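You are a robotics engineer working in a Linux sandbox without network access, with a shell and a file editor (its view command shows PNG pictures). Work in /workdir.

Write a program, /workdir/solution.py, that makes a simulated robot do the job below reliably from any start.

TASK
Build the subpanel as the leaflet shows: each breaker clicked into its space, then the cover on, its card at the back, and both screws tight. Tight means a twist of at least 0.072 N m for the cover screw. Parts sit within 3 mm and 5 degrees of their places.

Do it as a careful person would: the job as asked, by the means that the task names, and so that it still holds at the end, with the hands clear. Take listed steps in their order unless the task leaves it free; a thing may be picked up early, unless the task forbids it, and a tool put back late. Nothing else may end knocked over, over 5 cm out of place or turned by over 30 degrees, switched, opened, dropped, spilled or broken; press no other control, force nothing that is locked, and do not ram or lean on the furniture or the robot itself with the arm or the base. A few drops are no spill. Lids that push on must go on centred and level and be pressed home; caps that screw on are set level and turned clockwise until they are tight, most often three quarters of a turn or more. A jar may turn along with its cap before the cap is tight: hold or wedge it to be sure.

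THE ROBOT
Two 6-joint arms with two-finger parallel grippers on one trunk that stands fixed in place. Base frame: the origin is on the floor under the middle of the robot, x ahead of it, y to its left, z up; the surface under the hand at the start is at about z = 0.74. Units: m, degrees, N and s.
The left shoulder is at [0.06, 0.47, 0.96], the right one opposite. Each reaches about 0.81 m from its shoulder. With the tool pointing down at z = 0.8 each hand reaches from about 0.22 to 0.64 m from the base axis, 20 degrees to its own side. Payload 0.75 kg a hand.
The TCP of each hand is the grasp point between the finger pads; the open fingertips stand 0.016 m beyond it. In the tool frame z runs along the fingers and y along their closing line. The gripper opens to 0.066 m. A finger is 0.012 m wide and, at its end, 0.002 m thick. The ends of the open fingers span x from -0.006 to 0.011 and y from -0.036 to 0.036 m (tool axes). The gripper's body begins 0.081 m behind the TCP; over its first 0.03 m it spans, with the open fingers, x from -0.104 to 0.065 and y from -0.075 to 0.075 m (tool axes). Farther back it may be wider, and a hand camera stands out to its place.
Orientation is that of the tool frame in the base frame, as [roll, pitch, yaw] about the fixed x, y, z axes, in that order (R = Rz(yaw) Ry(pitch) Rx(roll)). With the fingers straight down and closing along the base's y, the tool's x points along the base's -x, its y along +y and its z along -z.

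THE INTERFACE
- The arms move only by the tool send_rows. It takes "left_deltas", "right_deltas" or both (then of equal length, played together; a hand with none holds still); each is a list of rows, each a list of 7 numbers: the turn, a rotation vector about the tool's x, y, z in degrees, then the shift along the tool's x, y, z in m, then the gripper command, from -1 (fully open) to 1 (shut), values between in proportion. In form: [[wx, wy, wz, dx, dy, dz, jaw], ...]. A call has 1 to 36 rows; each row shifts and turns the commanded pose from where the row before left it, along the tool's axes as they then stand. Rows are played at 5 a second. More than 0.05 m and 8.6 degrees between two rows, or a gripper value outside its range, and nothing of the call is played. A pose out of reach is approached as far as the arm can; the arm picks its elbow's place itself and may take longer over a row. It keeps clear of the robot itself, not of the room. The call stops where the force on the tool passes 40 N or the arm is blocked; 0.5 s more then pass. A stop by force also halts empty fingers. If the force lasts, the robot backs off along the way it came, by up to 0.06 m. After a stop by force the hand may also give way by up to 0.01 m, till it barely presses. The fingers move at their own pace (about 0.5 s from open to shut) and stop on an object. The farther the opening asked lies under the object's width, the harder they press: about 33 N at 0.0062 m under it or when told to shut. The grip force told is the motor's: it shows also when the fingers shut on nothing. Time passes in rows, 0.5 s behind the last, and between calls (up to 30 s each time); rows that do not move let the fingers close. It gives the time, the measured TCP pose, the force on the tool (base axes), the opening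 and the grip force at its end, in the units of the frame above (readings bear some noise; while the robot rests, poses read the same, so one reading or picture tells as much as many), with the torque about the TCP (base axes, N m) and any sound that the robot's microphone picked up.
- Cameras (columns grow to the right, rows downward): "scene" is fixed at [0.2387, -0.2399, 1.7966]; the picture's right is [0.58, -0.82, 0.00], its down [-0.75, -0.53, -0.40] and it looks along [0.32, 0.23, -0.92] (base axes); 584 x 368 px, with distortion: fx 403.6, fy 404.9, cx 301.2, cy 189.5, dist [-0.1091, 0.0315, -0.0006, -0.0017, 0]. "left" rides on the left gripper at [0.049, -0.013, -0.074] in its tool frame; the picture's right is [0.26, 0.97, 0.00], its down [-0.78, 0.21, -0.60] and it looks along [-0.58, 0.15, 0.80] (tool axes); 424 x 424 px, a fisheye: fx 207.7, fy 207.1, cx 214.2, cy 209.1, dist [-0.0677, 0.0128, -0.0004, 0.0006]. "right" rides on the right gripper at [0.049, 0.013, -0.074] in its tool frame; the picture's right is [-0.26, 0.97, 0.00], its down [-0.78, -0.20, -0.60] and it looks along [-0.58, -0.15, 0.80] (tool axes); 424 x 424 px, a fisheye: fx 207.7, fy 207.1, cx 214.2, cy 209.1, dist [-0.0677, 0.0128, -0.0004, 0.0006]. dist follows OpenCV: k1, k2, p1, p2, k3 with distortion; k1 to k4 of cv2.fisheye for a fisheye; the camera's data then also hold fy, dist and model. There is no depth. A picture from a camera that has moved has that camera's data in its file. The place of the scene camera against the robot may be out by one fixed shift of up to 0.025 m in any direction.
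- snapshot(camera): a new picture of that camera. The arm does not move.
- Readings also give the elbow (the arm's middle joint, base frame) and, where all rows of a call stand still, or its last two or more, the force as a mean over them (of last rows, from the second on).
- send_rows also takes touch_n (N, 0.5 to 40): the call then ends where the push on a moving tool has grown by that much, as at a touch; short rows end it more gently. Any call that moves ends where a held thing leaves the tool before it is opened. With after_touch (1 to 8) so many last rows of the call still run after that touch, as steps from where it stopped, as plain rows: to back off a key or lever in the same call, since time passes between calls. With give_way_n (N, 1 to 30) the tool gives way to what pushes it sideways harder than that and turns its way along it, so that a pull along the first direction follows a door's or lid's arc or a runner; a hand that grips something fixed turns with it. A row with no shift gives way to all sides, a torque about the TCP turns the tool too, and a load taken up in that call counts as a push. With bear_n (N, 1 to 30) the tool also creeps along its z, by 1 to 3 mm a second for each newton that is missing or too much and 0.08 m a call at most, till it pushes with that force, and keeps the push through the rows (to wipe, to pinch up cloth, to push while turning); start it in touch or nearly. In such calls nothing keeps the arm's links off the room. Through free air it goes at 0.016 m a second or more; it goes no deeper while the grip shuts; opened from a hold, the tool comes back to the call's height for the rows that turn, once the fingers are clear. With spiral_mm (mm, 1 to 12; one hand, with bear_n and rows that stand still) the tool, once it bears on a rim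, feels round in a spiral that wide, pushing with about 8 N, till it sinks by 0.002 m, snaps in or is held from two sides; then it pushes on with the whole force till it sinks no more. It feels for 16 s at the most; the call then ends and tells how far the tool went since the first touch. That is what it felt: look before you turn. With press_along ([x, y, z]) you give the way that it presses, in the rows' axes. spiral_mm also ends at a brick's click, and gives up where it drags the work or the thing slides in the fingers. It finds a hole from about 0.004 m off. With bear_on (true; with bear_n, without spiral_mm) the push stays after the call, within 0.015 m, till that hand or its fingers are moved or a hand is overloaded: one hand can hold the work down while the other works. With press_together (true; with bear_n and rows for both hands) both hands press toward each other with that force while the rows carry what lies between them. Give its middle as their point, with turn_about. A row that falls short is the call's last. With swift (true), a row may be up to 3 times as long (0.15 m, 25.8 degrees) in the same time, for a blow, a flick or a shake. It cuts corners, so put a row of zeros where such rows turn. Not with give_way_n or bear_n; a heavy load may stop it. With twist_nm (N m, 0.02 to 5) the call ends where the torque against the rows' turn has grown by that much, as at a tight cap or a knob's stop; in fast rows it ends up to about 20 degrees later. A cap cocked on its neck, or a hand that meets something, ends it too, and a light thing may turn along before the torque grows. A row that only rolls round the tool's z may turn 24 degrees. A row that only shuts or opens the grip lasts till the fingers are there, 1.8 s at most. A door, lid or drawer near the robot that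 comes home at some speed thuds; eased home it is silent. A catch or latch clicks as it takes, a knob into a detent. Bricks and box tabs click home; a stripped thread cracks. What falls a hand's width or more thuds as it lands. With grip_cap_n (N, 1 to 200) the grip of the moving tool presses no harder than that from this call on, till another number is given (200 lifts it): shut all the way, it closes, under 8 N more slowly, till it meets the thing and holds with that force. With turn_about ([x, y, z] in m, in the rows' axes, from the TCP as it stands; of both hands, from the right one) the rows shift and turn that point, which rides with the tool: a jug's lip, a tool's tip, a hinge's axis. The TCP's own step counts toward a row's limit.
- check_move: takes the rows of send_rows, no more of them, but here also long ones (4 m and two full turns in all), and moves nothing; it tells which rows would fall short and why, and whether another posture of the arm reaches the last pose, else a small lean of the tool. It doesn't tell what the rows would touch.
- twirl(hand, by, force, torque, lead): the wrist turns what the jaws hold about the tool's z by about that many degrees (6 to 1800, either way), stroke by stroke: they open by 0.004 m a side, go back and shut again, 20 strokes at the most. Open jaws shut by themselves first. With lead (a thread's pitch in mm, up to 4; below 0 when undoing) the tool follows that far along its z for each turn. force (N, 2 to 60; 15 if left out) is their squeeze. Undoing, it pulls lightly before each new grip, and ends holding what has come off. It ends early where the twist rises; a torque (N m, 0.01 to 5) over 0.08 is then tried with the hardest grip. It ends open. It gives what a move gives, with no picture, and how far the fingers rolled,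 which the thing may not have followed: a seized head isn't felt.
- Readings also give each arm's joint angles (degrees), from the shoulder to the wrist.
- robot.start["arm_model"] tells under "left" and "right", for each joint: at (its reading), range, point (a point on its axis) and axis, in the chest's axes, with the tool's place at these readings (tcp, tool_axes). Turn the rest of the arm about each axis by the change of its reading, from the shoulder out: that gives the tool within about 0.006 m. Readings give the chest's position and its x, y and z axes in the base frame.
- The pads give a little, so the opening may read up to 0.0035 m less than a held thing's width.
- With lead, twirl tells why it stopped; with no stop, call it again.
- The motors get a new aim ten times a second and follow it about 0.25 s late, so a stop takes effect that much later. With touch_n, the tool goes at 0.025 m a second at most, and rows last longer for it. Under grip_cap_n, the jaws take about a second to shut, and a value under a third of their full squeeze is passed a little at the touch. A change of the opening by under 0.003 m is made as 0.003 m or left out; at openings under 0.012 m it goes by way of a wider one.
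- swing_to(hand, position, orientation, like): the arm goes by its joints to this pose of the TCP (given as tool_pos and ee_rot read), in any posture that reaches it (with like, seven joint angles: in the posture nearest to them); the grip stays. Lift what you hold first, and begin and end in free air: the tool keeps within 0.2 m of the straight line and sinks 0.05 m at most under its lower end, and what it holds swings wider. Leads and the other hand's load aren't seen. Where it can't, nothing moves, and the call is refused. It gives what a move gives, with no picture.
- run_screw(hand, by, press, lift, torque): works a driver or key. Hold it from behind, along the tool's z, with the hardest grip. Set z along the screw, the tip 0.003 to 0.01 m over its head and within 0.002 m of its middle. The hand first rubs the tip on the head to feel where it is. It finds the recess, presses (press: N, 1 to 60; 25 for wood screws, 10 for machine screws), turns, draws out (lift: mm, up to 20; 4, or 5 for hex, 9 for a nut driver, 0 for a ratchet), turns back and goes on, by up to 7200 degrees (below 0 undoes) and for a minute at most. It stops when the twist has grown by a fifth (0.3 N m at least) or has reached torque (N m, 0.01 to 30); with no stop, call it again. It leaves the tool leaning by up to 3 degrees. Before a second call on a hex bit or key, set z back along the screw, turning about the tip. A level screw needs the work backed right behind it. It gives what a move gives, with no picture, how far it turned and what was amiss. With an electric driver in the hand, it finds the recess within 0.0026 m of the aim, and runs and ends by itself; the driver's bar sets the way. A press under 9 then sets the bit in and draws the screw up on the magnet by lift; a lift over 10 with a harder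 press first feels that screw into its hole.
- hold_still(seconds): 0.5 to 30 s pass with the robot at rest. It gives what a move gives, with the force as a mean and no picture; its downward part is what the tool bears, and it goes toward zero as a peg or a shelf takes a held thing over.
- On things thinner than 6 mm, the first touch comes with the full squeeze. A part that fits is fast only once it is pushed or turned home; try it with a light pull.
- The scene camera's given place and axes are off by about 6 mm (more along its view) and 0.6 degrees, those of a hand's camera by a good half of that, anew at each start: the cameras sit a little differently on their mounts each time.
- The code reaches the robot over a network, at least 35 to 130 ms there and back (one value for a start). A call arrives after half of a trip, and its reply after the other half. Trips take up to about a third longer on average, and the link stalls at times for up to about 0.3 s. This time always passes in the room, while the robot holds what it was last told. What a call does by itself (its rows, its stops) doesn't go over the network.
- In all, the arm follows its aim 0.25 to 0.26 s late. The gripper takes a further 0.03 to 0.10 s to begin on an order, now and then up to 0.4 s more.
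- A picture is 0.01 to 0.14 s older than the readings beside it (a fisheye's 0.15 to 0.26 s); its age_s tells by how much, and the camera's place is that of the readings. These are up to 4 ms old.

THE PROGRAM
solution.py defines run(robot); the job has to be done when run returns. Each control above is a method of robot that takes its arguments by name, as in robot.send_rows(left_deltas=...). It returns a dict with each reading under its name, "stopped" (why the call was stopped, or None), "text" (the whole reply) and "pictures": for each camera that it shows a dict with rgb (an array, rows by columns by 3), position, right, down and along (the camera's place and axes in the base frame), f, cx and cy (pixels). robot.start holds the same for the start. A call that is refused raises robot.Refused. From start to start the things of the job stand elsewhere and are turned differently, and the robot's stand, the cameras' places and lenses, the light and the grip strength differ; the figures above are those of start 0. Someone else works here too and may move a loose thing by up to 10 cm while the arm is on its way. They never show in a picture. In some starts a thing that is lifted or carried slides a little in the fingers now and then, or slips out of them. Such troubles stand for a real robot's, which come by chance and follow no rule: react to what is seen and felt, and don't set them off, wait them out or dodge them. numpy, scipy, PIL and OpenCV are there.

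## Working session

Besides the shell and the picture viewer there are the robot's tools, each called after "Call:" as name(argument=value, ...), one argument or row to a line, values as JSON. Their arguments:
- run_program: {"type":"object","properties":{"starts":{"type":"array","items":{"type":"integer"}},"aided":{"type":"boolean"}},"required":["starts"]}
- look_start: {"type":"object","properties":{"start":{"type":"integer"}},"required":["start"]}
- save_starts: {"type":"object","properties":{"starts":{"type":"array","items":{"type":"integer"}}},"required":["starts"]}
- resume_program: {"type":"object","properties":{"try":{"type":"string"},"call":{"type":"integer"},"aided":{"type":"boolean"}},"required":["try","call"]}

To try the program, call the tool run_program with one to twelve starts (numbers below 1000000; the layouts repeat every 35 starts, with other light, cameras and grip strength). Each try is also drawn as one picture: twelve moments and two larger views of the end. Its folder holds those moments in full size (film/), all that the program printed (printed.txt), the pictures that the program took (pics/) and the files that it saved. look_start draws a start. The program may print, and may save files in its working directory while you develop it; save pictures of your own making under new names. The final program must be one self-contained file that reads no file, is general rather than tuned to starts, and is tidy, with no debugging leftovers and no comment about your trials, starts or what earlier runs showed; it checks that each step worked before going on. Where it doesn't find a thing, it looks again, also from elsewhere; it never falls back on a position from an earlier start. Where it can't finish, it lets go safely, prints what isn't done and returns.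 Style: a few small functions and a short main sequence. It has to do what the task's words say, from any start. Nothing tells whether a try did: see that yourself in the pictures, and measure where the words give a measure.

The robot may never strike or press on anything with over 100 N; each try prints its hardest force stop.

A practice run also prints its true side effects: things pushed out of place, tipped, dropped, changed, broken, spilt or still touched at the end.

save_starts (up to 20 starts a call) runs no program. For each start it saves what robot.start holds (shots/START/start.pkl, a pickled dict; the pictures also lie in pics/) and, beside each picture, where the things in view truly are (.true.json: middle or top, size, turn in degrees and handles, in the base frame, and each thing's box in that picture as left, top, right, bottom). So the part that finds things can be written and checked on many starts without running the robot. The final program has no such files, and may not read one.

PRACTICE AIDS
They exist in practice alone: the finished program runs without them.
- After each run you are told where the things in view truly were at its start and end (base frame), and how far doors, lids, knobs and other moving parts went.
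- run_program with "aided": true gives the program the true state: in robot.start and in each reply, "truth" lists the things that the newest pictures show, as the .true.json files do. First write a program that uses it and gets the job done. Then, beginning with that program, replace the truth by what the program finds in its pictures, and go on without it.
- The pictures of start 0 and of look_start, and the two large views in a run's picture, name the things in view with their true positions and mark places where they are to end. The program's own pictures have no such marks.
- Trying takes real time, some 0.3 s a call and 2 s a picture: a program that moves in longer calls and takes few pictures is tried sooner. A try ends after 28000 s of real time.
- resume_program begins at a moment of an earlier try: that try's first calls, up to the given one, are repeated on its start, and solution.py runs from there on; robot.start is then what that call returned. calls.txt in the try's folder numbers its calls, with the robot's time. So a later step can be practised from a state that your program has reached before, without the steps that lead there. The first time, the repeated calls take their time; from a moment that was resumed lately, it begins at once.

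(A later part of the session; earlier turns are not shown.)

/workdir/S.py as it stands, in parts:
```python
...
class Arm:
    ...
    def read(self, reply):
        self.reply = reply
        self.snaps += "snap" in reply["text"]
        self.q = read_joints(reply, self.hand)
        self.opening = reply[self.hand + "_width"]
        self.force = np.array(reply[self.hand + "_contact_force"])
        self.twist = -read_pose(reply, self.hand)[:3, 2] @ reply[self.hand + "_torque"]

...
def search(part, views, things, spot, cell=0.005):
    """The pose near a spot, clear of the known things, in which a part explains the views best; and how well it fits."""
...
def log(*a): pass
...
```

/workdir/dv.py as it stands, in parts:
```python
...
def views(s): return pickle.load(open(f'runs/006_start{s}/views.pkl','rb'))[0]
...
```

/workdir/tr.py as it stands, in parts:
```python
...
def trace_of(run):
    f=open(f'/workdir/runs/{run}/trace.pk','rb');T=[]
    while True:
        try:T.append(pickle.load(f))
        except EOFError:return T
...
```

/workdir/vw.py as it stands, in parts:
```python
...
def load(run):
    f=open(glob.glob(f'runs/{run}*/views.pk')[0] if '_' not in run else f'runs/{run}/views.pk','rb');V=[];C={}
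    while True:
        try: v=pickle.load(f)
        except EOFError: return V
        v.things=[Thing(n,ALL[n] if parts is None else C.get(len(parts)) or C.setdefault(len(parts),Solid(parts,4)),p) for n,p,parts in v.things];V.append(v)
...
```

```bash
cd /workdir; cat m_tap.py; cat dev.py | head -120; ls runs | tail -14
```

```text
import S,dev,os
from dev import *
def trial(shop,side,last):
    arm, box, (screw, planned) = shop.right, shop.one("box"), fetch_screw(shop)
    grip = take(shop, arm, screw, planned)
    check_hold(arm, screw, planned)
    place, point = lifted(over_hole(shop, grip, side) @ grip.frame, -0.0008), inv(grip.frame)
    travel(shop, arm, lifted(box.pose @ place, 0.025), [(screw, grip)])
    sight_in(shop, arm, screw, grip)
    advance(arm, lifted(box.pose @ place, 0.012), 0.004)
    onward = unit((box.pose @ place)[:3, 2] * [1, 1, 0])
    for k,(along, across) in enumerate(TAPS):
        sight_in(shop, arm, screw, grip)
        M = shift(*along * onward + across * np.cross(Z, onward)) @ box.pose @ place
        n=dev.R.n;ok=feel_in(arm, M, point)
        if ok: arm.line(lifted(M, -0.009), 0.001, free=False)
        v=arm.look();t=[t for t in dev.R.truth if t['name']=='cover screw' and t['centre'][2]>.8]
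        log('TRIAL',side,k,ok,'calls',dev.R.n-n,'z',round(1000*gap(M,arm.tool)[2],1),'true',[(x['tilt'],round(x['centre'][2]*1000)) for x in t],arm.opening)
        note(shop,v,screw.at(arm.tool@point),'trial')
        if ok: 
            arm.line(lifted(M,.02),.002,free=False);break
        arm.dip(0.014 + gap(arm.tool, M)[2], point=point)
    put_back(shop,arm,*arm.holding)
@guarded
def run(robot):
    dev.CAP=1000;S.TRIES=3
    shop=Workshop(robot,KIT)
    if persist(shop,put_cover_on) and persist(shop,push_box):
        checkpoint(shop,'pushed')
        for side in (-1,1)*6:
            if dev.R.n>900 or not persist(shop,trial,side,False): break
"""dev harness: logging, checkpoints, resume"""
import S,pickle,os,time,traceback,copy
from S import *
np.set_printoptions(precision=4,suppress=True,linewidth=200)
MM=np.array([1000,1000,1000,1,1,1])
class Counting:
    def __init__(s,r): s._r=r;s.n=0;s.start=r.start;s.Refused=r.Refused;s.t=0;s.truth=[];s.seen={}
    def __getattr__(s,k):
        f=getattr(s._r,k)
        def g(**a):
            s.n+=1
            if s.n>CAP: raise RuntimeError("call cap")
            r=f(**a);s.t=r.get('t',s.t)
            pickle.dump((s.n,k,a,{x:y for x,y in r.items() if x not in('pictures','truth')},[(x.hand,x.command) for x in ARMS]),TR);TR.flush()
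            if k=='snapshot': s.truth=r.get('truth',[]);s.seen.update({(t['name'],tuple(t['centre'])):t for t in s.truth})
            elif r.get('stopped') or 'heard' in r['text'] or 'out of reach' in r['text']:
                log('   !!',k,r.get('stopped') or '',*[l[:150] for l in r['text'].split('\n') if 'heard' in l or 'out of reach' in l])
            return r
        return g
CAP=2300;ARMS=[];TR=None;R=None;LOG=None;VS=None;NV=0
def log(*a): print(f'[{R.n} {R.t:.0f}s]',*a,file=LOG,flush=True)
def g1(A,B): return (gap(A,B)*MM).round(1)
def note(shop,view,thing,tag,value='',before=None,pose=None):
    global NV
    pose=thing.pose if pose is None and thing is not None else pose;ex=[]
    if view is not None:
        v=copy.copy(view);v.__dict__.pop('tones',0);v.__dict__.pop('clear',0)
        v.tag=f'{NV} {tag} {thing.name if thing else ""}';v.things=([thing.at(thing.pose)] if thing else [])+[o.at(o.pose) for o in shop.things if o is not thing];v.truth=R.truth
        v.things=[(t.name,t.pose,None if t.solid in S.SOLIDS.values() or t.name in('screw','holder','stand') else t.solid.parts) for t in v.things]
        pickle.dump(v,VS);VS.flush();ex.append(f'v{NV}');NV+=1
        if thing is not None and R.truth:
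            t=min(R.truth,key=lambda t:norm(t['centre']-thing.middle));ex.append(f"truth {t['name']} {((t['centre']-thing.middle)*1e3).round(1)} tilt {t['tilt']}")
    log(tag,thing.name if thing else '',np.round(value,4) if not isinstance(value,str) else value,'' if before is None else g1(before,pose),*ex)
NS=0
def keep(views,shop):
    global NS
    W=[copy.copy(v) for v in views]
    for v in W: v.__dict__.pop('tones',0);v.__dict__.pop('clear',0)
    pickle.dump((W,{a.hand:a.mount for a in shop.arms},{a.hand:a.error for a in shop.arms},list(R.seen.values()),shop.things,shop.kit),open(f'survey{NS}.pkl','wb'));NS+=1;R.seen={}
    ARMS[:]=shop.arms
def checkpoint(shop,tag):
    for a in shop.arms: a.robot=None
    pickle.dump((R.n,shop),open(f'cp_{tag}.pkl','wb'));log('CHECKPOINT',tag)
    for a in shop.arms: a.robot=R
def restore(path):
    n,shop=pickle.load(open(f'/workdir/runs/{path}.pkl','rb'))
    for a in shop.arms: a.robot=R
    for t in shop.things+shop.kit:
        for s in list(S.SOLIDS.values())+[S.SCREW,S.HOLDER,S.STAND]:
            if len(s.parts)==len(t.solid.parts) and [p for p,_ in s.parts]==[p for p,_ in t.solid.parts]: t.solid=s
    ARMS[:]=shop.arms
    if 'screws' not in shop.__dict__: shop.screws={s:'entered' if s in shop.entered else 'loose' for s in (-1,1)}
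    for a in shop.arms: a.read(a.reply);a.__dict__.setdefault('carried',());a.__dict__.setdefault('swivelled',False)
    return shop
def begin(robot):
    global R,LOG,VS,TR
    TR=open('trace.pk','wb')
    R=Counting(robot);LOG=open('log.txt','w');VS=open('views.pk','wb');S.note=note;S.checkpoint=checkpoint;S.log=log;S.keep=keep
    return R
def guarded(f):
    def run(robot):
        try: f(begin(robot))
        except Exception as e: log(traceback.format_exc());print('EXC',repr(e)[:200])
        print('calls',R.n,'t',round(R.t),'cpu',round(time.process_time()))
    return run
049_start86
049_start87
050_start100
050_start41
050_start47
050_start49
050_start54
050_start55
050_start65
050_start76
050_start82
050_start84
050_start89
050_start90
```

```bash
cd /workdir; ls runs/050_start*/ | head -30; for s in 54 65; do echo == $s; grep -E "feel|TRIAL|aimed|facing|SETBACK" runs/050_start$s/log.txt | cut -c1-330 | tail -42; done
```

```text
runs/050_start100/:
calls.txt
cp_pushed.pkl
film
film.png
log.txt
pics
printed.txt
solution.py
survey0.pkl
survey1.pkl
trace.pk
views.pk

runs/050_start41/:
calls.txt
cp_pushed.pkl
film
film.png
log.txt
pics
printed.txt
solution.py
survey0.pkl
survey1.pkl
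trace.pk
views.pk

runs/050_start47/:
calls.txt
== 54
[220 409s] aimed [ 1.  -0.4  0.   0.1  0.1  0.8] 9.3 -0.31
[232 420s] aimed [ 0.  -0.3  0.   0.1  0.2  0.2] 10.3 -0.07
[316 606s] facing (-0.002, np.float64(12.537985911812513), 5) [  9.293   16.9911 125.7532  42.1835  64.9404  38.7868]
[328 625s] aimed [ 0.2  0.4  0.  -0.2  0.2 -0.1] 5.5 -0.16
[342 647s]   feel -0.5,-2.3,5.4* -0.4,-1.8,5.0* -0.2,-2.6,4.7* 1.6,-0.4,2.9 1.4,-0.6,2.4 1.4,-0.2,2.3* 1.7,0.6,0.0 1.8,0.7,-0.9 2.3,1.5,-2.0 2.0,1.7,-3.3 2.2,1.9,-4.1 2.8,1.3,-3.8* 3.5,2.0,-4.1* 3.9,1.9,-4.4* [ 2.3 -0.3  6.9]
[343 647s] TRIAL -1 0 False calls 21 z -4.7 true [(4, 825)] 0.0079
[350 655s] aimed [-0.3  0.   0.  -0.1  0.  -0. ] 5.8 -0.18
[366 681s]   feel -0.7,-1.8,5.5* -0.4,-1.6,5.4* -0.4,-1.3,4.7 0.7,-0.5,3.0 1.2,-0.1,2.0 1.2,-0.1,1.4 1.9,0.9,-0.4 2.1,1.4,-1.4 2.5,1.8,-2.5 2.5,2.0,-2.8* 2.8,2.7,-4.3 2.9,2.7,-4.4* 3.9,1.8,-4.7* 5.2,2.4,-5.7 5.2,2.5,-5.6* 5.6,2.9,-6.3 [-1.6 -0.1  9.7]
[368 684s] TRIAL -1 1 True calls 23 z -6.3 true [(9, 825)] 0.0079
[405 763s] SETBACK the screw is not in the fingers
[536 1056s] SETBACK the yellow is not where it was
[698 1403s] facing (-0.002, np.float64(20.361712568606027), 150) [41.9265 43.6595 76.0609 40.5884 78.0697 60.3428]
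[709 1421s] aimed [-0.3  0.4  0.  -0.  -0.3  0.1] 5.7 0.14
[719 1434s]   feel 0.5,-2.2,5.0 0.6,-2.3,4.8* 0.5,-2.4,4.0 0.7,-0.1,0.9 0.8,-0.0,-0.5 1.0,-0.2,-0.4* 1.6,0.2,-2.8 2.1,0.0,-3.6 2.0,-0.0,-5.2 2.2,-0.2,-6.9 [-4.9 -1.8  1.9]
[721 1436s] TRIAL 1 0 True calls 19 z -9.7 true [(3, 818)] 0.0079
[758 1520s] facing (-0.002, np.float64(11.340476588413702), 125) [  8.7967  17.9019 125.4244  42.1586  64.9541  38.3135]
[769 1538s] aimed [-0.2  0.2  0.  -0.  -0.1 -0. ] 7.4 0.03
[780 1556s]   feel -0.7,-2.5,7.0* -0.9,-2.4,6.7* 0.0,0.4,4.2 0.6,1.1,2.8 0.6,1.4,1.9 0.9,1.5,1.0 0.9,1.5,0.9* 1.5,3.1,-1.2 1.5,2.9,-1.2* 1.9,2.5,-1.6* 2.3,2.4,-1.8* [ 0.  -0.1  8.5]
[781 1556s] TRIAL -1 0 False calls 19 z -1.9 true [(2, 825)] 0.0079
[788 1564s] aimed [ 0.4  0.4  0.  -0.   0.2 -0. ] 6.9 -0.45
[803 1585s]   feel -1.1,-3.5,6.9* -1.3,-3.7,6.9* -1.2,-3.8,6.5* -1.4,-3.9,6.4* -1.4,-3.8,6.1* -1.4,-3.8,6.0* -1.4,-3.7,5.8* -1.5,-3.6,5.6* -1.0,-3.2,3.7 -0.9,-2.5,2.5 -0.8,-1.9,1.3 -0.4,-1.4,0.2 -0.4,-1.5,0.3* 0.3,-1.7,0.2* 0.7,-1.7,-0.2* [-0.8  1.   6.7]
[804 1585s] TRIAL -1 1 False calls 21 z -0.5 true [(3, 827)] 0.0079
[810 1592s] aimed [-0.5  0.2  0.  -0.  -0.   0. ] 8.2 -0.4
[825 1615s]   feel -1.2,-3.2,7.5 -1.0,-2.9,7.3* -0.8,-2.4,6.3 -1.1,-2.7,5.6 -1.1,-2.6,5.5* -1.1,-2.2,5.3* -0.6,-1.5,4.6 -0.3,-1.1,3.8 0.3,-0.5,1.3 0.5,0.3,0.1 1.8,0.9,-0.3* 2.9,0.6,-0.8 2.9,0.6,-0.8* 3.4,0.9,-1.2* 4.0,0.9,-1.6* [-0.1  2.7  6.7]
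[826 1615s] TRIAL -1 2 False calls 20 z -1.9 true [(11, 827)] 0.0079
[833 1623s] aimed [-0.6 -0.   0.   0.  -0.1  0.1] 6.9 -0.16
[844 1640s]   feel -1.9,-2.0,5.9 -1.9,-1.6,5.4 -1.7,-1.5,5.3* -1.5,-1.4,5.2* -1.4,-1.3,5.1* -1.0,-0.3,2.7 -0.9,0.1,0.8 0.0,2.0,-1.3 0.2,2.2,-1.8* 0.8,2.8,-2.1* 2.2,2.9,-2.6* [-2.1 -0.3  7.7]
[845 1640s] TRIAL -1 3 False calls 17 z -2.8 true [(17, 827)] 0.0079
[851 1647s] aimed [ 0.2 -0.4  0.  -0.3 -0.  -0. ] 5.9 -0.34
[866 1675s]   feel -1.5,-2.1,4.9 -1.6,-2.0,4.1 -1.6,-1.9,3.6 -1.5,-1.3,1.8 -1.4,-1.5,1.4* -1.0,-0.7,-0.5 -1.0,-0.6,-0.9* -0.7,-0.1,-2.2 -0.7,-0.1,-2.2* 0.3,0.4,-2.7* 1.5,0.2,-3.7 1.4,0.1,-3.8* 2.6,0.1,-5.0 3.0,0.5,-5.5* 3.2,1.8,-8.0 [-2.4  1.2  4.5]
[868 1677s] TRIAL -1 4 True calls 21 z -8.6 true [(50, 824)] 0.0079
[909 1766s] facing (np.float64(-0.0010739979501309532), np.float64(30.479219984346628), 155) [42.2587 46.656  70.2432 37.891  83.1139 59.9182]
[924 1790s] aimed [ 0.2 -1.3  0.   0.1 -0.  -0. ] 3.5 -0.19
[927 1794s] aimed [ 0.3 -0.3  0.  -0.1 -0.1  0. ] 8.4 -0.24
[933 1805s]   feel -0.9,-1.7,6.4 -0.8,-1.3,4.9 -0.6,-1.3,3.2 -0.5,-1.4,3.2* 0.0,-1.9,2.8* 0.4,-2.4,2.6* [-1.4 -1.4  5.6]
[934 1805s] TRIAL 1 0 False calls 21 z 2.7 true [(8, 827)] 0.0079
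[941 1813s] aimed [ 0.1 -0.5  0.   0.1  0.1  0. ] 7.6 0.04
[952 1829s]   feel -1.1,-1.4,7.0 -0.6,0.2,3.9 -0.7,0.2,3.3 -0.1,0.6,2.1 0.3,1.0,0.3 0.0,0.7,-0.3 0.2,0.6,-0.4* 1.0,0.2,-1.7 1.4,0.1,-2.5 1.3,0.0,-3.0* 1.2,0.5,-5.8 [0.4 2.9 0.7]
[954 1831s] TRIAL 1 1 True calls 18 z -8.6 true [(8, 817)] 0.0079
== 65
[143 303s] SETBACK the right arm was stopped on its way
[634 1274s] aimed [-0.1  0.6  0.   0.1 -0.1  0.3] 11.5 0.12
[777 1579s] facing (-0.002, np.float64(17.901743386388898), 110) [  5.999   20.9252 119.343   46.3382  66.3624  44.3968]
[785 1593s] aimed [ 0.4 -0.1  0.  -0.   0.3 -0.2] 6.4 -0.17
[797 1612s]   feel -1.1,-2.4,6.3* -0.8,-1.6,5.0 -0.5,-1.3,4.2 -0.4,-1.3,4.1* -0.1,-0.7,2.9 -0.0,-0.5,2.4* 0.3,0.9,-0.6 0.3,1.3,-1.4 0.5,1.3,-1.6* 1.4,1.7,-4.3 1.5,1.6,-4.8* 1.4,2.2,-6.8 [2.2 1.6 0.7]
[799 1615s] TRIAL -1 0 True calls 18 z -9.4 true [(2, 817)] 0.0078
[836 1701s] facing (np.float64(-0.0016069177934232293), np.float64(60.8603341123167), 120) [40.1224 34.4539 93.8388 52.9619 61.258  67.431 ]
[843 1714s] aimed [-0.2  0.4  0.   0.1 -0.1 -0. ] 7.9 0.06
[850 1724s]   feel 0.5,-1.5,6.6 0.3,-0.4,3.6 0.4,0.4,1.0 0.7,1.1,-1.8 0.3,2.0,-3.8 0.4,2.0,-4.3* 0.4,2.0,-6.4 [1.4 1.3 2.4]
[852 1726s] TRIAL 1 0 True calls 12 z -6.8 true [(3, 819)] 0.0078
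[889 1815s] facing (-0.002, np.float64(18.35357885904258), 110) [  5.9894  20.6494 119.765   46.4377  65.8536  44.3232]
[896 1828s] aimed [-0.   0.1  0.   0.  -0.   0. ] 8.5 0.04
[911 1850s]   feel -0.5,-2.7,7.4 -0.7,-2.4,6.3 -0.4,-1.4,5.4 -0.2,-1.3,5.0* 0.1,-1.2,4.7* -0.3,-0.7,3.6 -0.2,-0.3,2.7 0.3,0.4,0.8 0.5,1.1,-0.0 0.6,1.3,-0.5* 1.5,2.4,-2.7 1.4,2.4,-2.9* 1.2,2.1,-5.2 1.3,2.1,-5.5* 1.5,2.4,-7.3 [0.4 0.9 0.3]
[913 1852s] TRIAL -1 0 True calls 20 z -9.3 true [(3, 818)] 0.0078
```

```bash
cd /workdir; cat tr.py; cat > t_feel.py <<'E'
import re,sys,glob,pickle
from S import *
from tr import trace_of
np.set_printoptions(precision=2,suppress=True,linewidth=220)
rows=[]
for d in sorted(glob.glob('runs/050_start*')):
    L=open(d+'/log.txt').read().split('\n')
    T={t[0]:t for t in trace_of(d.split('/')[1])}
    for i,l in enumerate(L):
        if ' feel ' in l:
            n=int(l[1:].split()[0]);steps=re.findall(r'(-?[\d.]+),(-?[\d.]+),(-?[\d.]+)(\*?)',l)
            tr=next((x for x in L[i+1:i+6] if 'TRIAL' in x),None)
            if not tr: continue
            m=re.search(r'TRIAL (-?\d) (\d) (\w+).*true \[\((\d+), (\d+)\)',tr)
            if not m: continue
            seq=[]
            for k,s in enumerate(steps):
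                t=T[n-len(steps)+1+k];r=t[3]
                seq.append((float(s[0]),float(s[1]),float(s[2]),s[3]=='*',r['right_contact_force'][2],len(t[2]['right_deltas'])>3))
            r0=T[n-len(steps)][3]
            rows.append((d[9:],int(m[1]),int(m[2]),m[3]=='True',int(m[4]),int(m[5]),r0['right_contact_force'][2],seq))
pickle.dump(rows,open('v/feel.pkl','wb'))
for r in rows:
    if r[1]==int(sys.argv[1]) and r[2]<2: print(r[0][5:],r[2],'IN ' if r[5]<821 else 'out',r[4],r[6],' '.join('%.0f/%.0f%s'%(s[2],s[4],'w'*s[5]) for s in r[7]))
E
OMP_NUM_THREADS=1 python3 t_feel.py -1
```

```text
from S import *
import pickle,re,glob
np.set_printoptions(precision=3,suppress=True,linewidth=200)
def trace_of(run):
    f=open(f'/workdir/runs/{run}/trace.pk','rb');T=[]
    while True:
        try:T.append(pickle.load(f))
        except EOFError:return T
def rows_frames(e):
    n,k,a,r,cmd=e
    hand='left' if 'left_deltas' in a else 'right'
    if not cmd: return hand,None
    M=forward(hand,dict(cmd)[hand]);F=[]
    for row in a[hand+'_deltas']:
        M=M@frame(turn(row[:3]),row[3:6]);F.append(M)
    return hand,F
100 0 out 3 2.5 7/2 7/2 5/1 3/1 2/2 -0/2 -1/6 -1/8w -1/8w
100 1 out 3 2.0 6/2 5/2 4/1 4/2 3/2 2/2 -0/2w -1/3 -1/4 -1/4w -1/6w
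100 0 out 2 1.3 5/3 5/3 3/1 2/3 2/2 -0/1w -0/5 -0/7w -0/11w
100 1 out 3 1.0 4/2 4/2 2/2 2/2 0/2w -0/3 -3/0w -3/5 -3/6w -3/8w
41 0 out 2 1.4 6/2 5/3 4/1 2/2 1/3 -0/2 -2/2 -2/5 -2/7w -2/8w
41 1 IN  3 2.1 6/1 6/2 6/1 6/2 6/2 6/2 5/2 4/2 4/1 2/1 -0/1 -2/2 -2/4 -4/1w -6/2
41 0 out 2 2.0 6/2 6/2 6/3 6/2 6/2 6/2 3/2 3/2 0/1 0/6 0/5w -0/8w
41 1 out 3 1.4 8/1 8/2 7/2 6/2 6/2 6/2 6/3 4/0 3/2 0/2 -1/2 -2/3 -2/5 -2/5w -2/8w
41 0 out 3 1.2 8/2 8/2 5/1 3/1 1/1 -2/2 -2/6 -2/7w -2/8w
41 1 IN  4 0.2 7/2 5/2 4/2 2/3 1/0 0/2 -2/1w -2/3 -6/2w -8/2
47 0 out 3 1.6 6/2 3/1 1/1 -2/2 -2/7 -2/6w -2/8w
47 1 out 7 1.1 8/1 7/2 6/2 5/2 4/2 2/2 1/2 0/2 -1/2 -1/2 -2/5w -2/7 -2/7w -2/6w
47 0 IN  5 1.1 6/1 6/1 6/2 5/1 3/2 2/1 -0/2 -2/1 -2/5 -3/2w -4/5 -5/5 -6/3 -7/3w
47 0 out 1 2.1 7/2 7/0 7/2 7/1 6/2 6/2 5/2 5/2 3/2 2/1 0/3 -1/6 -1/9 -1/9w -1/11w
47 1 out 6 2.0 7/2 6/1 5/2 5/2 4/1 4/2 3/2 1/2 -0/2 -1/3 -2/5 -3/8 -3/6w -3/8w
47 0 IN  4 2.2 7/2 6/2 6/2 6/3 6/3 4/1 2/2 -0/1 -2/3 -3/1 -4/2 -5/4 -7/4
47 0 IN  4 1.9 7/3 5/1 2/2 -0/2 -2/2 -4/3 -5/2 -6/4
49 0 out 2 1.6 7/2 7/2 6/2 6/2 5/2 5/1 3/1 2/1 1/1 0/2 -1/1w -1/4 -1/3 -2/7w -2/10 -2/9w -3/12w -3/13 -3/13w -4/14w
49 1 out 6 1.4 8/3 8/2 8/2 7/1 7/2 6/2 6/1 4/3 2/1 1/2 -2/2 -2/2 -4/2w -4/5 -5/4w -6/4
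49 0 out 2 1.1 6/3 4/1 1/2 -0/1 -0/6 -1/6w -1/7w
49 1 out 2 1.3 5/2 4/2 4/2 4/1 4/3 3/3 3/3 1/2w 0/3 -1/2w -1/7 -1/8w -1/11w
54 0 out 4 1.2 5/1 5/2 5/2 3/1 2/2 2/3 0/1w -1/2 -2/3 -3/2 -4/5 -4/8 -4/6w -4/7w
54 1 out 9 1.5 6/2 5/2 5/2 3/1 2/2 1/2 -0/1 -1/1 -2/0 -3/4 -4/1w -4/8 -5/9w -6/8w -6/11 -6/10w
54 0 out 2 1.5 7/2 7/1 4/1 3/2 2/2 1/3 1/3 -1/2w -1/4 -2/4w -2/8w
54 1 out 3 0.9 7/1 7/1 6/1 6/2 6/2 6/2 6/2 6/2 4/1 2/2 1/2 0/4 0/5 0/9w -0/7w
55 0 IN  3 0.7 7/2 6/2 4/1 3/2 2/0 2/1 -0/0w -0/2 -2/2w -2/6 -4/1w -5/3 -7/3w
55 0 out 4 0.8 6/1 6/2 6/2 6/2 6/2 4/1 3/2 2/2 1/3 1/2 -1/2w -2/6 -2/4w -2/5w
55 1 out 6 1.2 6/1 6/1 6/1 4/2 3/2 2/1 -1/1 -1/4 -2/3w -2/8 -2/5w -3/8w
55 0 out 2 0.5 6/2 6/2 6/2 5/1 4/3 3/1 2/2 2/1 1/2 -1/1w -1/4 -1/5 -1/7w -2/7w -2/10 -2/7w -2/10w
55 1 out 6 2.2 4/1 4/1 3/1 2/1 1/2 -0/1 -1/2 -2/2 -2/1w -2/5 -2/4w -3/7w
65 0 IN  2 1.9 6/2 5/2 4/1 4/2 3/2 2/1 -1/2w -1/2 -2/4 -4/2w -5/3 -7/1w
65 0 IN  3 0.8 7/2 6/2 5/2 5/2 5/2 4/0 3/1 1/1 -0/2 -0/3 -3/2w -3/5 -5/2w -6/4 -7/0w
76 0 out 3 2.0 6/1 6/2 5/2 5/1 4/2 4/2 4/2 3/2 1/2 1/2 1/4 -1/1w -2/3 -2/10w -2/8w
76 1 IN  4 0.8 7/2 7/2 7/2 6/2 6/2 4/1 2/1 -0/2 -2/4 -2/4 -5/3w -6/4 -6/3 -8/3w
84 0 out 6 1.4 3/3 2/1 2/2 0/2 -0/4 -2/5w -2/6 -2/6w -2/12w
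84 1 out 7 1.3 8/2 7/2 7/1 5/2 4/3 4/2 3/1 2/2 1/2 -1/0 -1/2 -2/3 -2/5w -2/7w
89 0 out 1 1.4 7/1 7/2 7/2 7/2 6/2 4/2 3/2 3/2 0/0w -0/2 -1/2 -3/2 -4/3 -4/8 -4/3w -4/6w
89 1 out 5 1.3 5/3 5/3 5/1 3/0 3/1 1/1w 0/1 -1/2 -1/2 -3/1w -4/6 -4/8 -4/3w -4/6w
89 0 out 8 2.6 6/2 3/2 -0/0 -2/7 -2/9 -2/8w -2/12 -3/12w -3/14 -3/15w -3/17 -4/14w -4/17 -6/13w
89 0 out 2 1.7 7/2 5/1 3/1 3/1 0/-0w -2/2 -2/8 -2/7w -2/10w
89 1 out 3 0.5 6/1 6/2 6/1 4/2 4/1 3/2 2/2 0/1w -1/3 -1/2 -2/5w -2/8w
90 0 out 2 1.0 7/2 6/2 6/2 4/1 2/1 0/1 -0/1 -2/2w -2/6 -2/5w -3/6w
90 1 out 4 1.4 7/1 7/2 6/2 4/0 2/2 1/1 -1/1 -2/3 -2/6 -3/8w -3/11w
90 0 IN  3 2.2 7/1 6/1 5/2 4/2 3/2 1/2 0/2 -1/3 -2/2 -3/4 -5/1w -5/3 -7/1w
90 0 out 2 0.6 5/2 4/1 4/2 3/2 2/2 1/2 0/1 -1/0 -1/3 -2/2w -2/6 -2/4w -2/7w
90 1 out 2 1.3 5/3 4/1 3/2 1/1 -0/2 -2/2 -2/6 -2/6w -2/7w
90 0 IN  2 0.8 4/2 4/1 4/2 4/2 3/2 0/1 -0/3 -0/6 -2/2w -5/1 -6/3
```

```bash
cd /workdir; cat > t_x.py <<'E'
import pickle,sys
from S import *
from tr import trace_of
f=open('runs/050_start65/views.pk','rb');V=[]
while True:
    try:V.append(pickle.load(f))
    except EOFError:break
for v in V:
    if 'trial' in v.tag: 
        print(v.tag,v.truth);break
T=trace_of('050_start65')
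print(T[790][3])
E
OMP_NUM_THREADS=1 python3 t_x.py; cat t_hv.py; sed -n 1,158p src/d_shapes.py | grep -n -A12 "^SCREW\|def hole\|^LID"
```

```text
113 trial screw [{'name': 'panel cover', 'centre': [0.326, -0.173, 0.821], 'size': [0.278, 0.168, 0.033], 'yaw': -83.0, 'tilt': 0, 'foot_top_z': [0.805, 0.838]}, {'name': 'double breaker', 'centre': [0.636, -0.172, 0.765], 'size': [0.05, 0.076, 0.083], 'yaw': -100.0, 'tilt': 90, 'foot_top_z': [0.74, 0.79]}, {'name': 'single breaker', 'centre': [0.457, -0.059, 0.782], 'size': [0.025, 0.076, 0.083], 'yaw': -74.0, 'tilt': 0, 'foot_top_z': [0.74, 0.823]}, {'name': 'single breaker', 'centre': [0.52, -0.395, 0.782], 'size': [0.025, 0.076, 0.083], 'yaw': 105.0, 'tilt': 0, 'foot_top_z': [0.74, 0.823]}, {'name': 'single breaker', 'centre': [0.397, 0.244, 0.782], 'size': [0.025, 0.076, 0.083], 'yaw': 45.0, 'tilt': 0, 'foot_top_z': [0.74, 0.823]}, {'name': 'single breaker', 'centre': [0.539, -0.496, 0.782], 'size': [0.025, 0.076, 0.083], 'yaw': -30.0, 'tilt': 0, 'foot_top_z': [0.74, 0.823]}, {'name': 'single breaker', 'centre': [0.355, 0.384, 0.752], 'size': [0.025, 0.076, 0.083], 'yaw': -150.0, 'tilt': 90, 'foot_top_z': [0.74, 0.765]}, {'name': 'single breaker', 'centre': [0.497, -0.155, 0.782], 'size': [0.025, 0.076, 0.083], 'yaw': -104.0, 'tilt': 0, 'foot_top_z': [0.74, 0.823]}, {'name': 'cover screw', 'centre': [0.341, -0.294, 0.817], 'size': [0.009, 0.009, 0.022], 'yaw': -48.0, 'tilt': 2, 'foot_top_z': [0.806, 0.828]}, {'name': 'cover screw', 'centre': [0.424, -0.499, 0.743], 'size': [0.009, 0.009, 0.022], 'yaw': -170.0, 'tilt': 82, 'foot_top_z': [0.736, 0.75]}, {'name': 'subpanel box', 'centre': [0.326, -0.172, 0.777], 'size': [0.27, 0.16, 0.074], 'yaw': -83.0, 'tilt': 0, 'foot_top_z': [0.74, 0.814]}, {'name': 'panel screwdriver',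 'centre': [0.218, -0.456, 0.751], 'size': [0.204, 0.034, 0.031], 'yaw': 66.0, 'tilt': 115, 'foot_top_z': [0.72, 0.783], 'handles': [[0.195, -0.507, 0.757]]}, {'name': 'cover screw holder', 'centre': [0.6, -0.28, 0.749], 'size': [0.08, 0.038, 0.019], 'yaw': -90.0, 'tilt': 0, 'foot_top_z': [0.74, 0.759]}]
{'stopped': None, 'text': "t: 1600.1\nleft_tool_pos: [0.3119, 0.5213, 1.0221]\nleft_ee_rot: [178.8, -1.3, -172.7]\nleft_contact_force: [0.6, 0.9, 0.0]\nleft_mean force: [0.17, 0.28, 0.23]\nleft_torque: [0.01, 0.03, 0.03]\nleft_width: 0.0659\nleft_grip_force: 0.0\nleft_joint angles: [-10.5, -18.0, 0.0, 116.1, -1.3, 83.1, -3.1]\nleft_elbow: [0.0247, 0.4631, 1.264]\nright_tool_pos: [0.3536, -0.3069, 0.8475]\nright_ee_rot: [-175.8, -44.3, 108.5]\nright_contact_force: [-0.3, 0.1, 1.2]\nright_mean force: [-0.81, 0.04, 1.97]\nright_torque: [0.08, 0.06, 0.05]\nright_width: 0.0078\nright_grip_force: 33.0\nright_joint angles: [5.8, 20.5, 0.0, 119.5, 46.5, 66.2, 45.9]\nright_elbow: [0.2198, -0.454, 1.22]\nright joints allow a turn about the tool's z of: [130.0, -220.0]\nchest position: [-0.0, -0.0001, 0.9599]\nchest axes: [[1.0, 0.0, 0.0], [0.0, 1.0, 0.0], [0.0, 0.0, 1.0]]", 't': 1600.1, 'left_tool_pos': [0.3119, 0.5213, 1.0221], 'left_ee_rot': [178.8, -1.3, -172.7], 'left_contact_force': [0.6, 0.9, 0.0], 'left_mean force': [0.17, 0.28, 0.23], 'left_torque': [0.01, 0.03, 0.03], 'left_width': 0.0659, 'left_grip_force': 0.0, 'left_joint angles': [-10.5, -18.0, 0.0, 116.1, -1.3, 83.1, -3.1], 'left_elbow': [0.0247, 0.4631, 1.264], 'right_tool_pos': [0.3536, -0.3069, 0.8475], 'right_ee_rot': [-175.8, -44.3, 108.5], 'right_contact_force': [-0.3, 0.1, 1.2], 'right_mean force': [-0.81, 0.04, 1.97], 'right_torque': [0.08, 0.06, 0.05], 'right_width': 0.0078, 'right_grip_force': 33.0, 'right_joint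 angles': [5.8, 20.5, 0.0, 119.5, 46.5, 66.2, 45.9], 'right_elbow': [0.2198, -0.454, 1.22], "right joints allow a turn about the tool's z of": [130.0, -220.0], 'chest position': [-0.0, -0.0001, 0.9599], 'chest axes': [[1.0, 0.0, 0.0], [0.0, 1.0, 0.0], [0.0, 0.0, 1.0]]}
from vw import *
import re
ims=[]
for s,want in (('49',2),('100',2),('47',2),('90',2),('55',2),('65',2)):
    V=load('050_start'+s);L=open(f'runs/050_start{s}/log.txt').read().split('\n');n=0
    for i,l in enumerate(L):
        m=re.search(r'TRIAL (-?1) 0 (\w+)',l)
        if m and n<want:
            n+=1;c=[x for x in L[:i] if 'confirm box' in x][-1];v=V[int(re.search(r' v(\d+)',c)[1])]
            sc=[t for t in v.things if t.name=='screw' and t.middle[2]>.8][0];box=v.things[0]
            H=36;K=4;u=np.round(v.pixels(sc.middle)).astype(int)
            im=cv2.resize((255*(v.rgb[u[1]-H:u[1]+H,u[0]-H:u[0]+H]/255.)**.8).astype(np.uint8),None,fx=K,fy=K,interpolation=cv2.INTER_CUBIC)
            a=np.radians(np.arange(0,360,20));ring=lambda r,z:np.c_[r*np.cos(a),r*np.sin(a),z+0*a]/1000
            sq=np.array([(x,y,0) for x in(-3.2,3.2) for y in (-3.2,3.2)])/1000
            for P,col in ((apply(sc.pose,ring(4.3,22)),(0,255,0)),(apply(sc.pose,ring(2,0)),(255,0,0)),(apply(box.pose@hole(int(m[1])),sq),(0,255,255))):
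                for p in v.pixels(P): cv2.circle(im,tuple(np.round((p-u+H+.5)*K-.5).astype(int).tolist()),1,col,-1)
            cv2.putText(im,f'{s} {m[1]} {m[2]}',(3,14),0,.5,(255,255,0));ims.append(im)
sheet(ims,4)
74:LID = shift(0, 0, 0.0645)
75-SPACES = 25.4 * (3.5 - np.arange(8))
76-BOX = Solid([block("floor", 79, 134, (0, 3)), block("black", 40.3, 104, (3, 18.5))]
77-            + [block("steel", (77.2 * s, 79.7 * s), 134.5, (0, RIM)) for s in (1, -1)]
78-            + [block("steel", 79.7, (132 * s, 134.5 * s), (0, RIM)) for s in (1, -1)]
79-            + [rod("steel", 10.2, (RIM - 3, RIM), y=BOSS * s) for s in (1, -1)]
80-            + [rod("dark", 2, (RIM - 3, RIM + 0.1), y=BOSS * s) for s in (1, -1)]
81-            + [block("copper", (15.3, 30.2), (y - 2.3, y + 2.3), (17, 24)) for y in SPACES], 4)
82-COVER = Solid([block("steel", (23 * s, 83.2 * s), 138.4, (9.6, SHEET)) for s in (1, -1)]
83-              + [block("steel", 24, (102.2 * s, 138.4 * s), (9.6, SHEET)) for s in (1, -1)]
84-              + [block("steel", (81.5 * s, 83.2 * s), 138.4, (0, 9.6)) for s in (1, -1)]
85-              + [block("steel", 83.2, (136.7 * s, 138.4 * s), (0, 9.6)) for s in (1, -1)]
86-              + [block("white", (29.9, 66.3), 102.2, (10, SHEET + 0.2)),
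--
90:SCREW = Solid([rod("metal", 2, (0, 18.5)), rod("metal", 4.3, (18.5, 22))], 1)
91:SCREW_FILL = np.array([point for point in itertools.product(np.arange(-3.5, 4), np.arange(-3.5, 4), np.arange(1, 22, 2))
92-                       if np.hypot(*point[:2]) < (4.3 if point[2] > 18.5 else 2)]) / 1000
93-HOLDER = Solid([block("pine", 19, 40, (0, 19))] + [rod("dark", 2, (15, 19.1), y=20 * s) for s in (1, -1)])
94-DRIVER = Solid([rod("metal", 2.9, (-102, -5)), rod("orange", (10, 12.8, 12.2), (-5, 0, 19.5)),
95-                rod("dark", (12.2, 15.1, 16.2, 16.3), (19.5, 36, 52, 85)), rod("orange", (16.3, 14.8, 8), (85, 96, 102))], 5)
96-LEAFLET = Solid([("white", [(x, y, z) for x, z in ((0, 0), (0, 3), (190, 265), (193, 0)) for y in (-210, 210)])], 10)
97-STAND = Solid([block("stand", (-100, 185), 700, (700, 860))], 40)
98-UNKNOWN = Solid([block("unknown", 110, 110, (0, 130))], 40)
99-COLOURS = ("green", "red", "blue", "yellow")
100-SOLIDS = {"box": BOX, "cover": COVER, "driver": DRIVER, "leaflet": LEAFLET, "screw": SCREW,
101-          **{colour: breaker_solid(colour) for colour in COLOURS}}
102-
103-
104:def hole(side):
105-    """Where in the box a screw's hole meets the cover's face."""
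106-    return LID @ shift(0, side * BOSS / 1000, SHEET / 1000)
107-
108-
109-def finger_parts(opening, grown=0.0):
110-    sections = ((16.5 + grown, 6, 2), (-50, 30, 24), (-75, 30, 24))
111-    return [("hand", [(3 + a * (half + grown), s * (opening / 2 + b), z) for z, half, thick in sections
112-                      for a in (1, -1) for b in (-grown, thick + grown)]) for s in (1, -1)]
113-
114-
115-@functools.lru_cache(None)
116-def fingers(opening):
```

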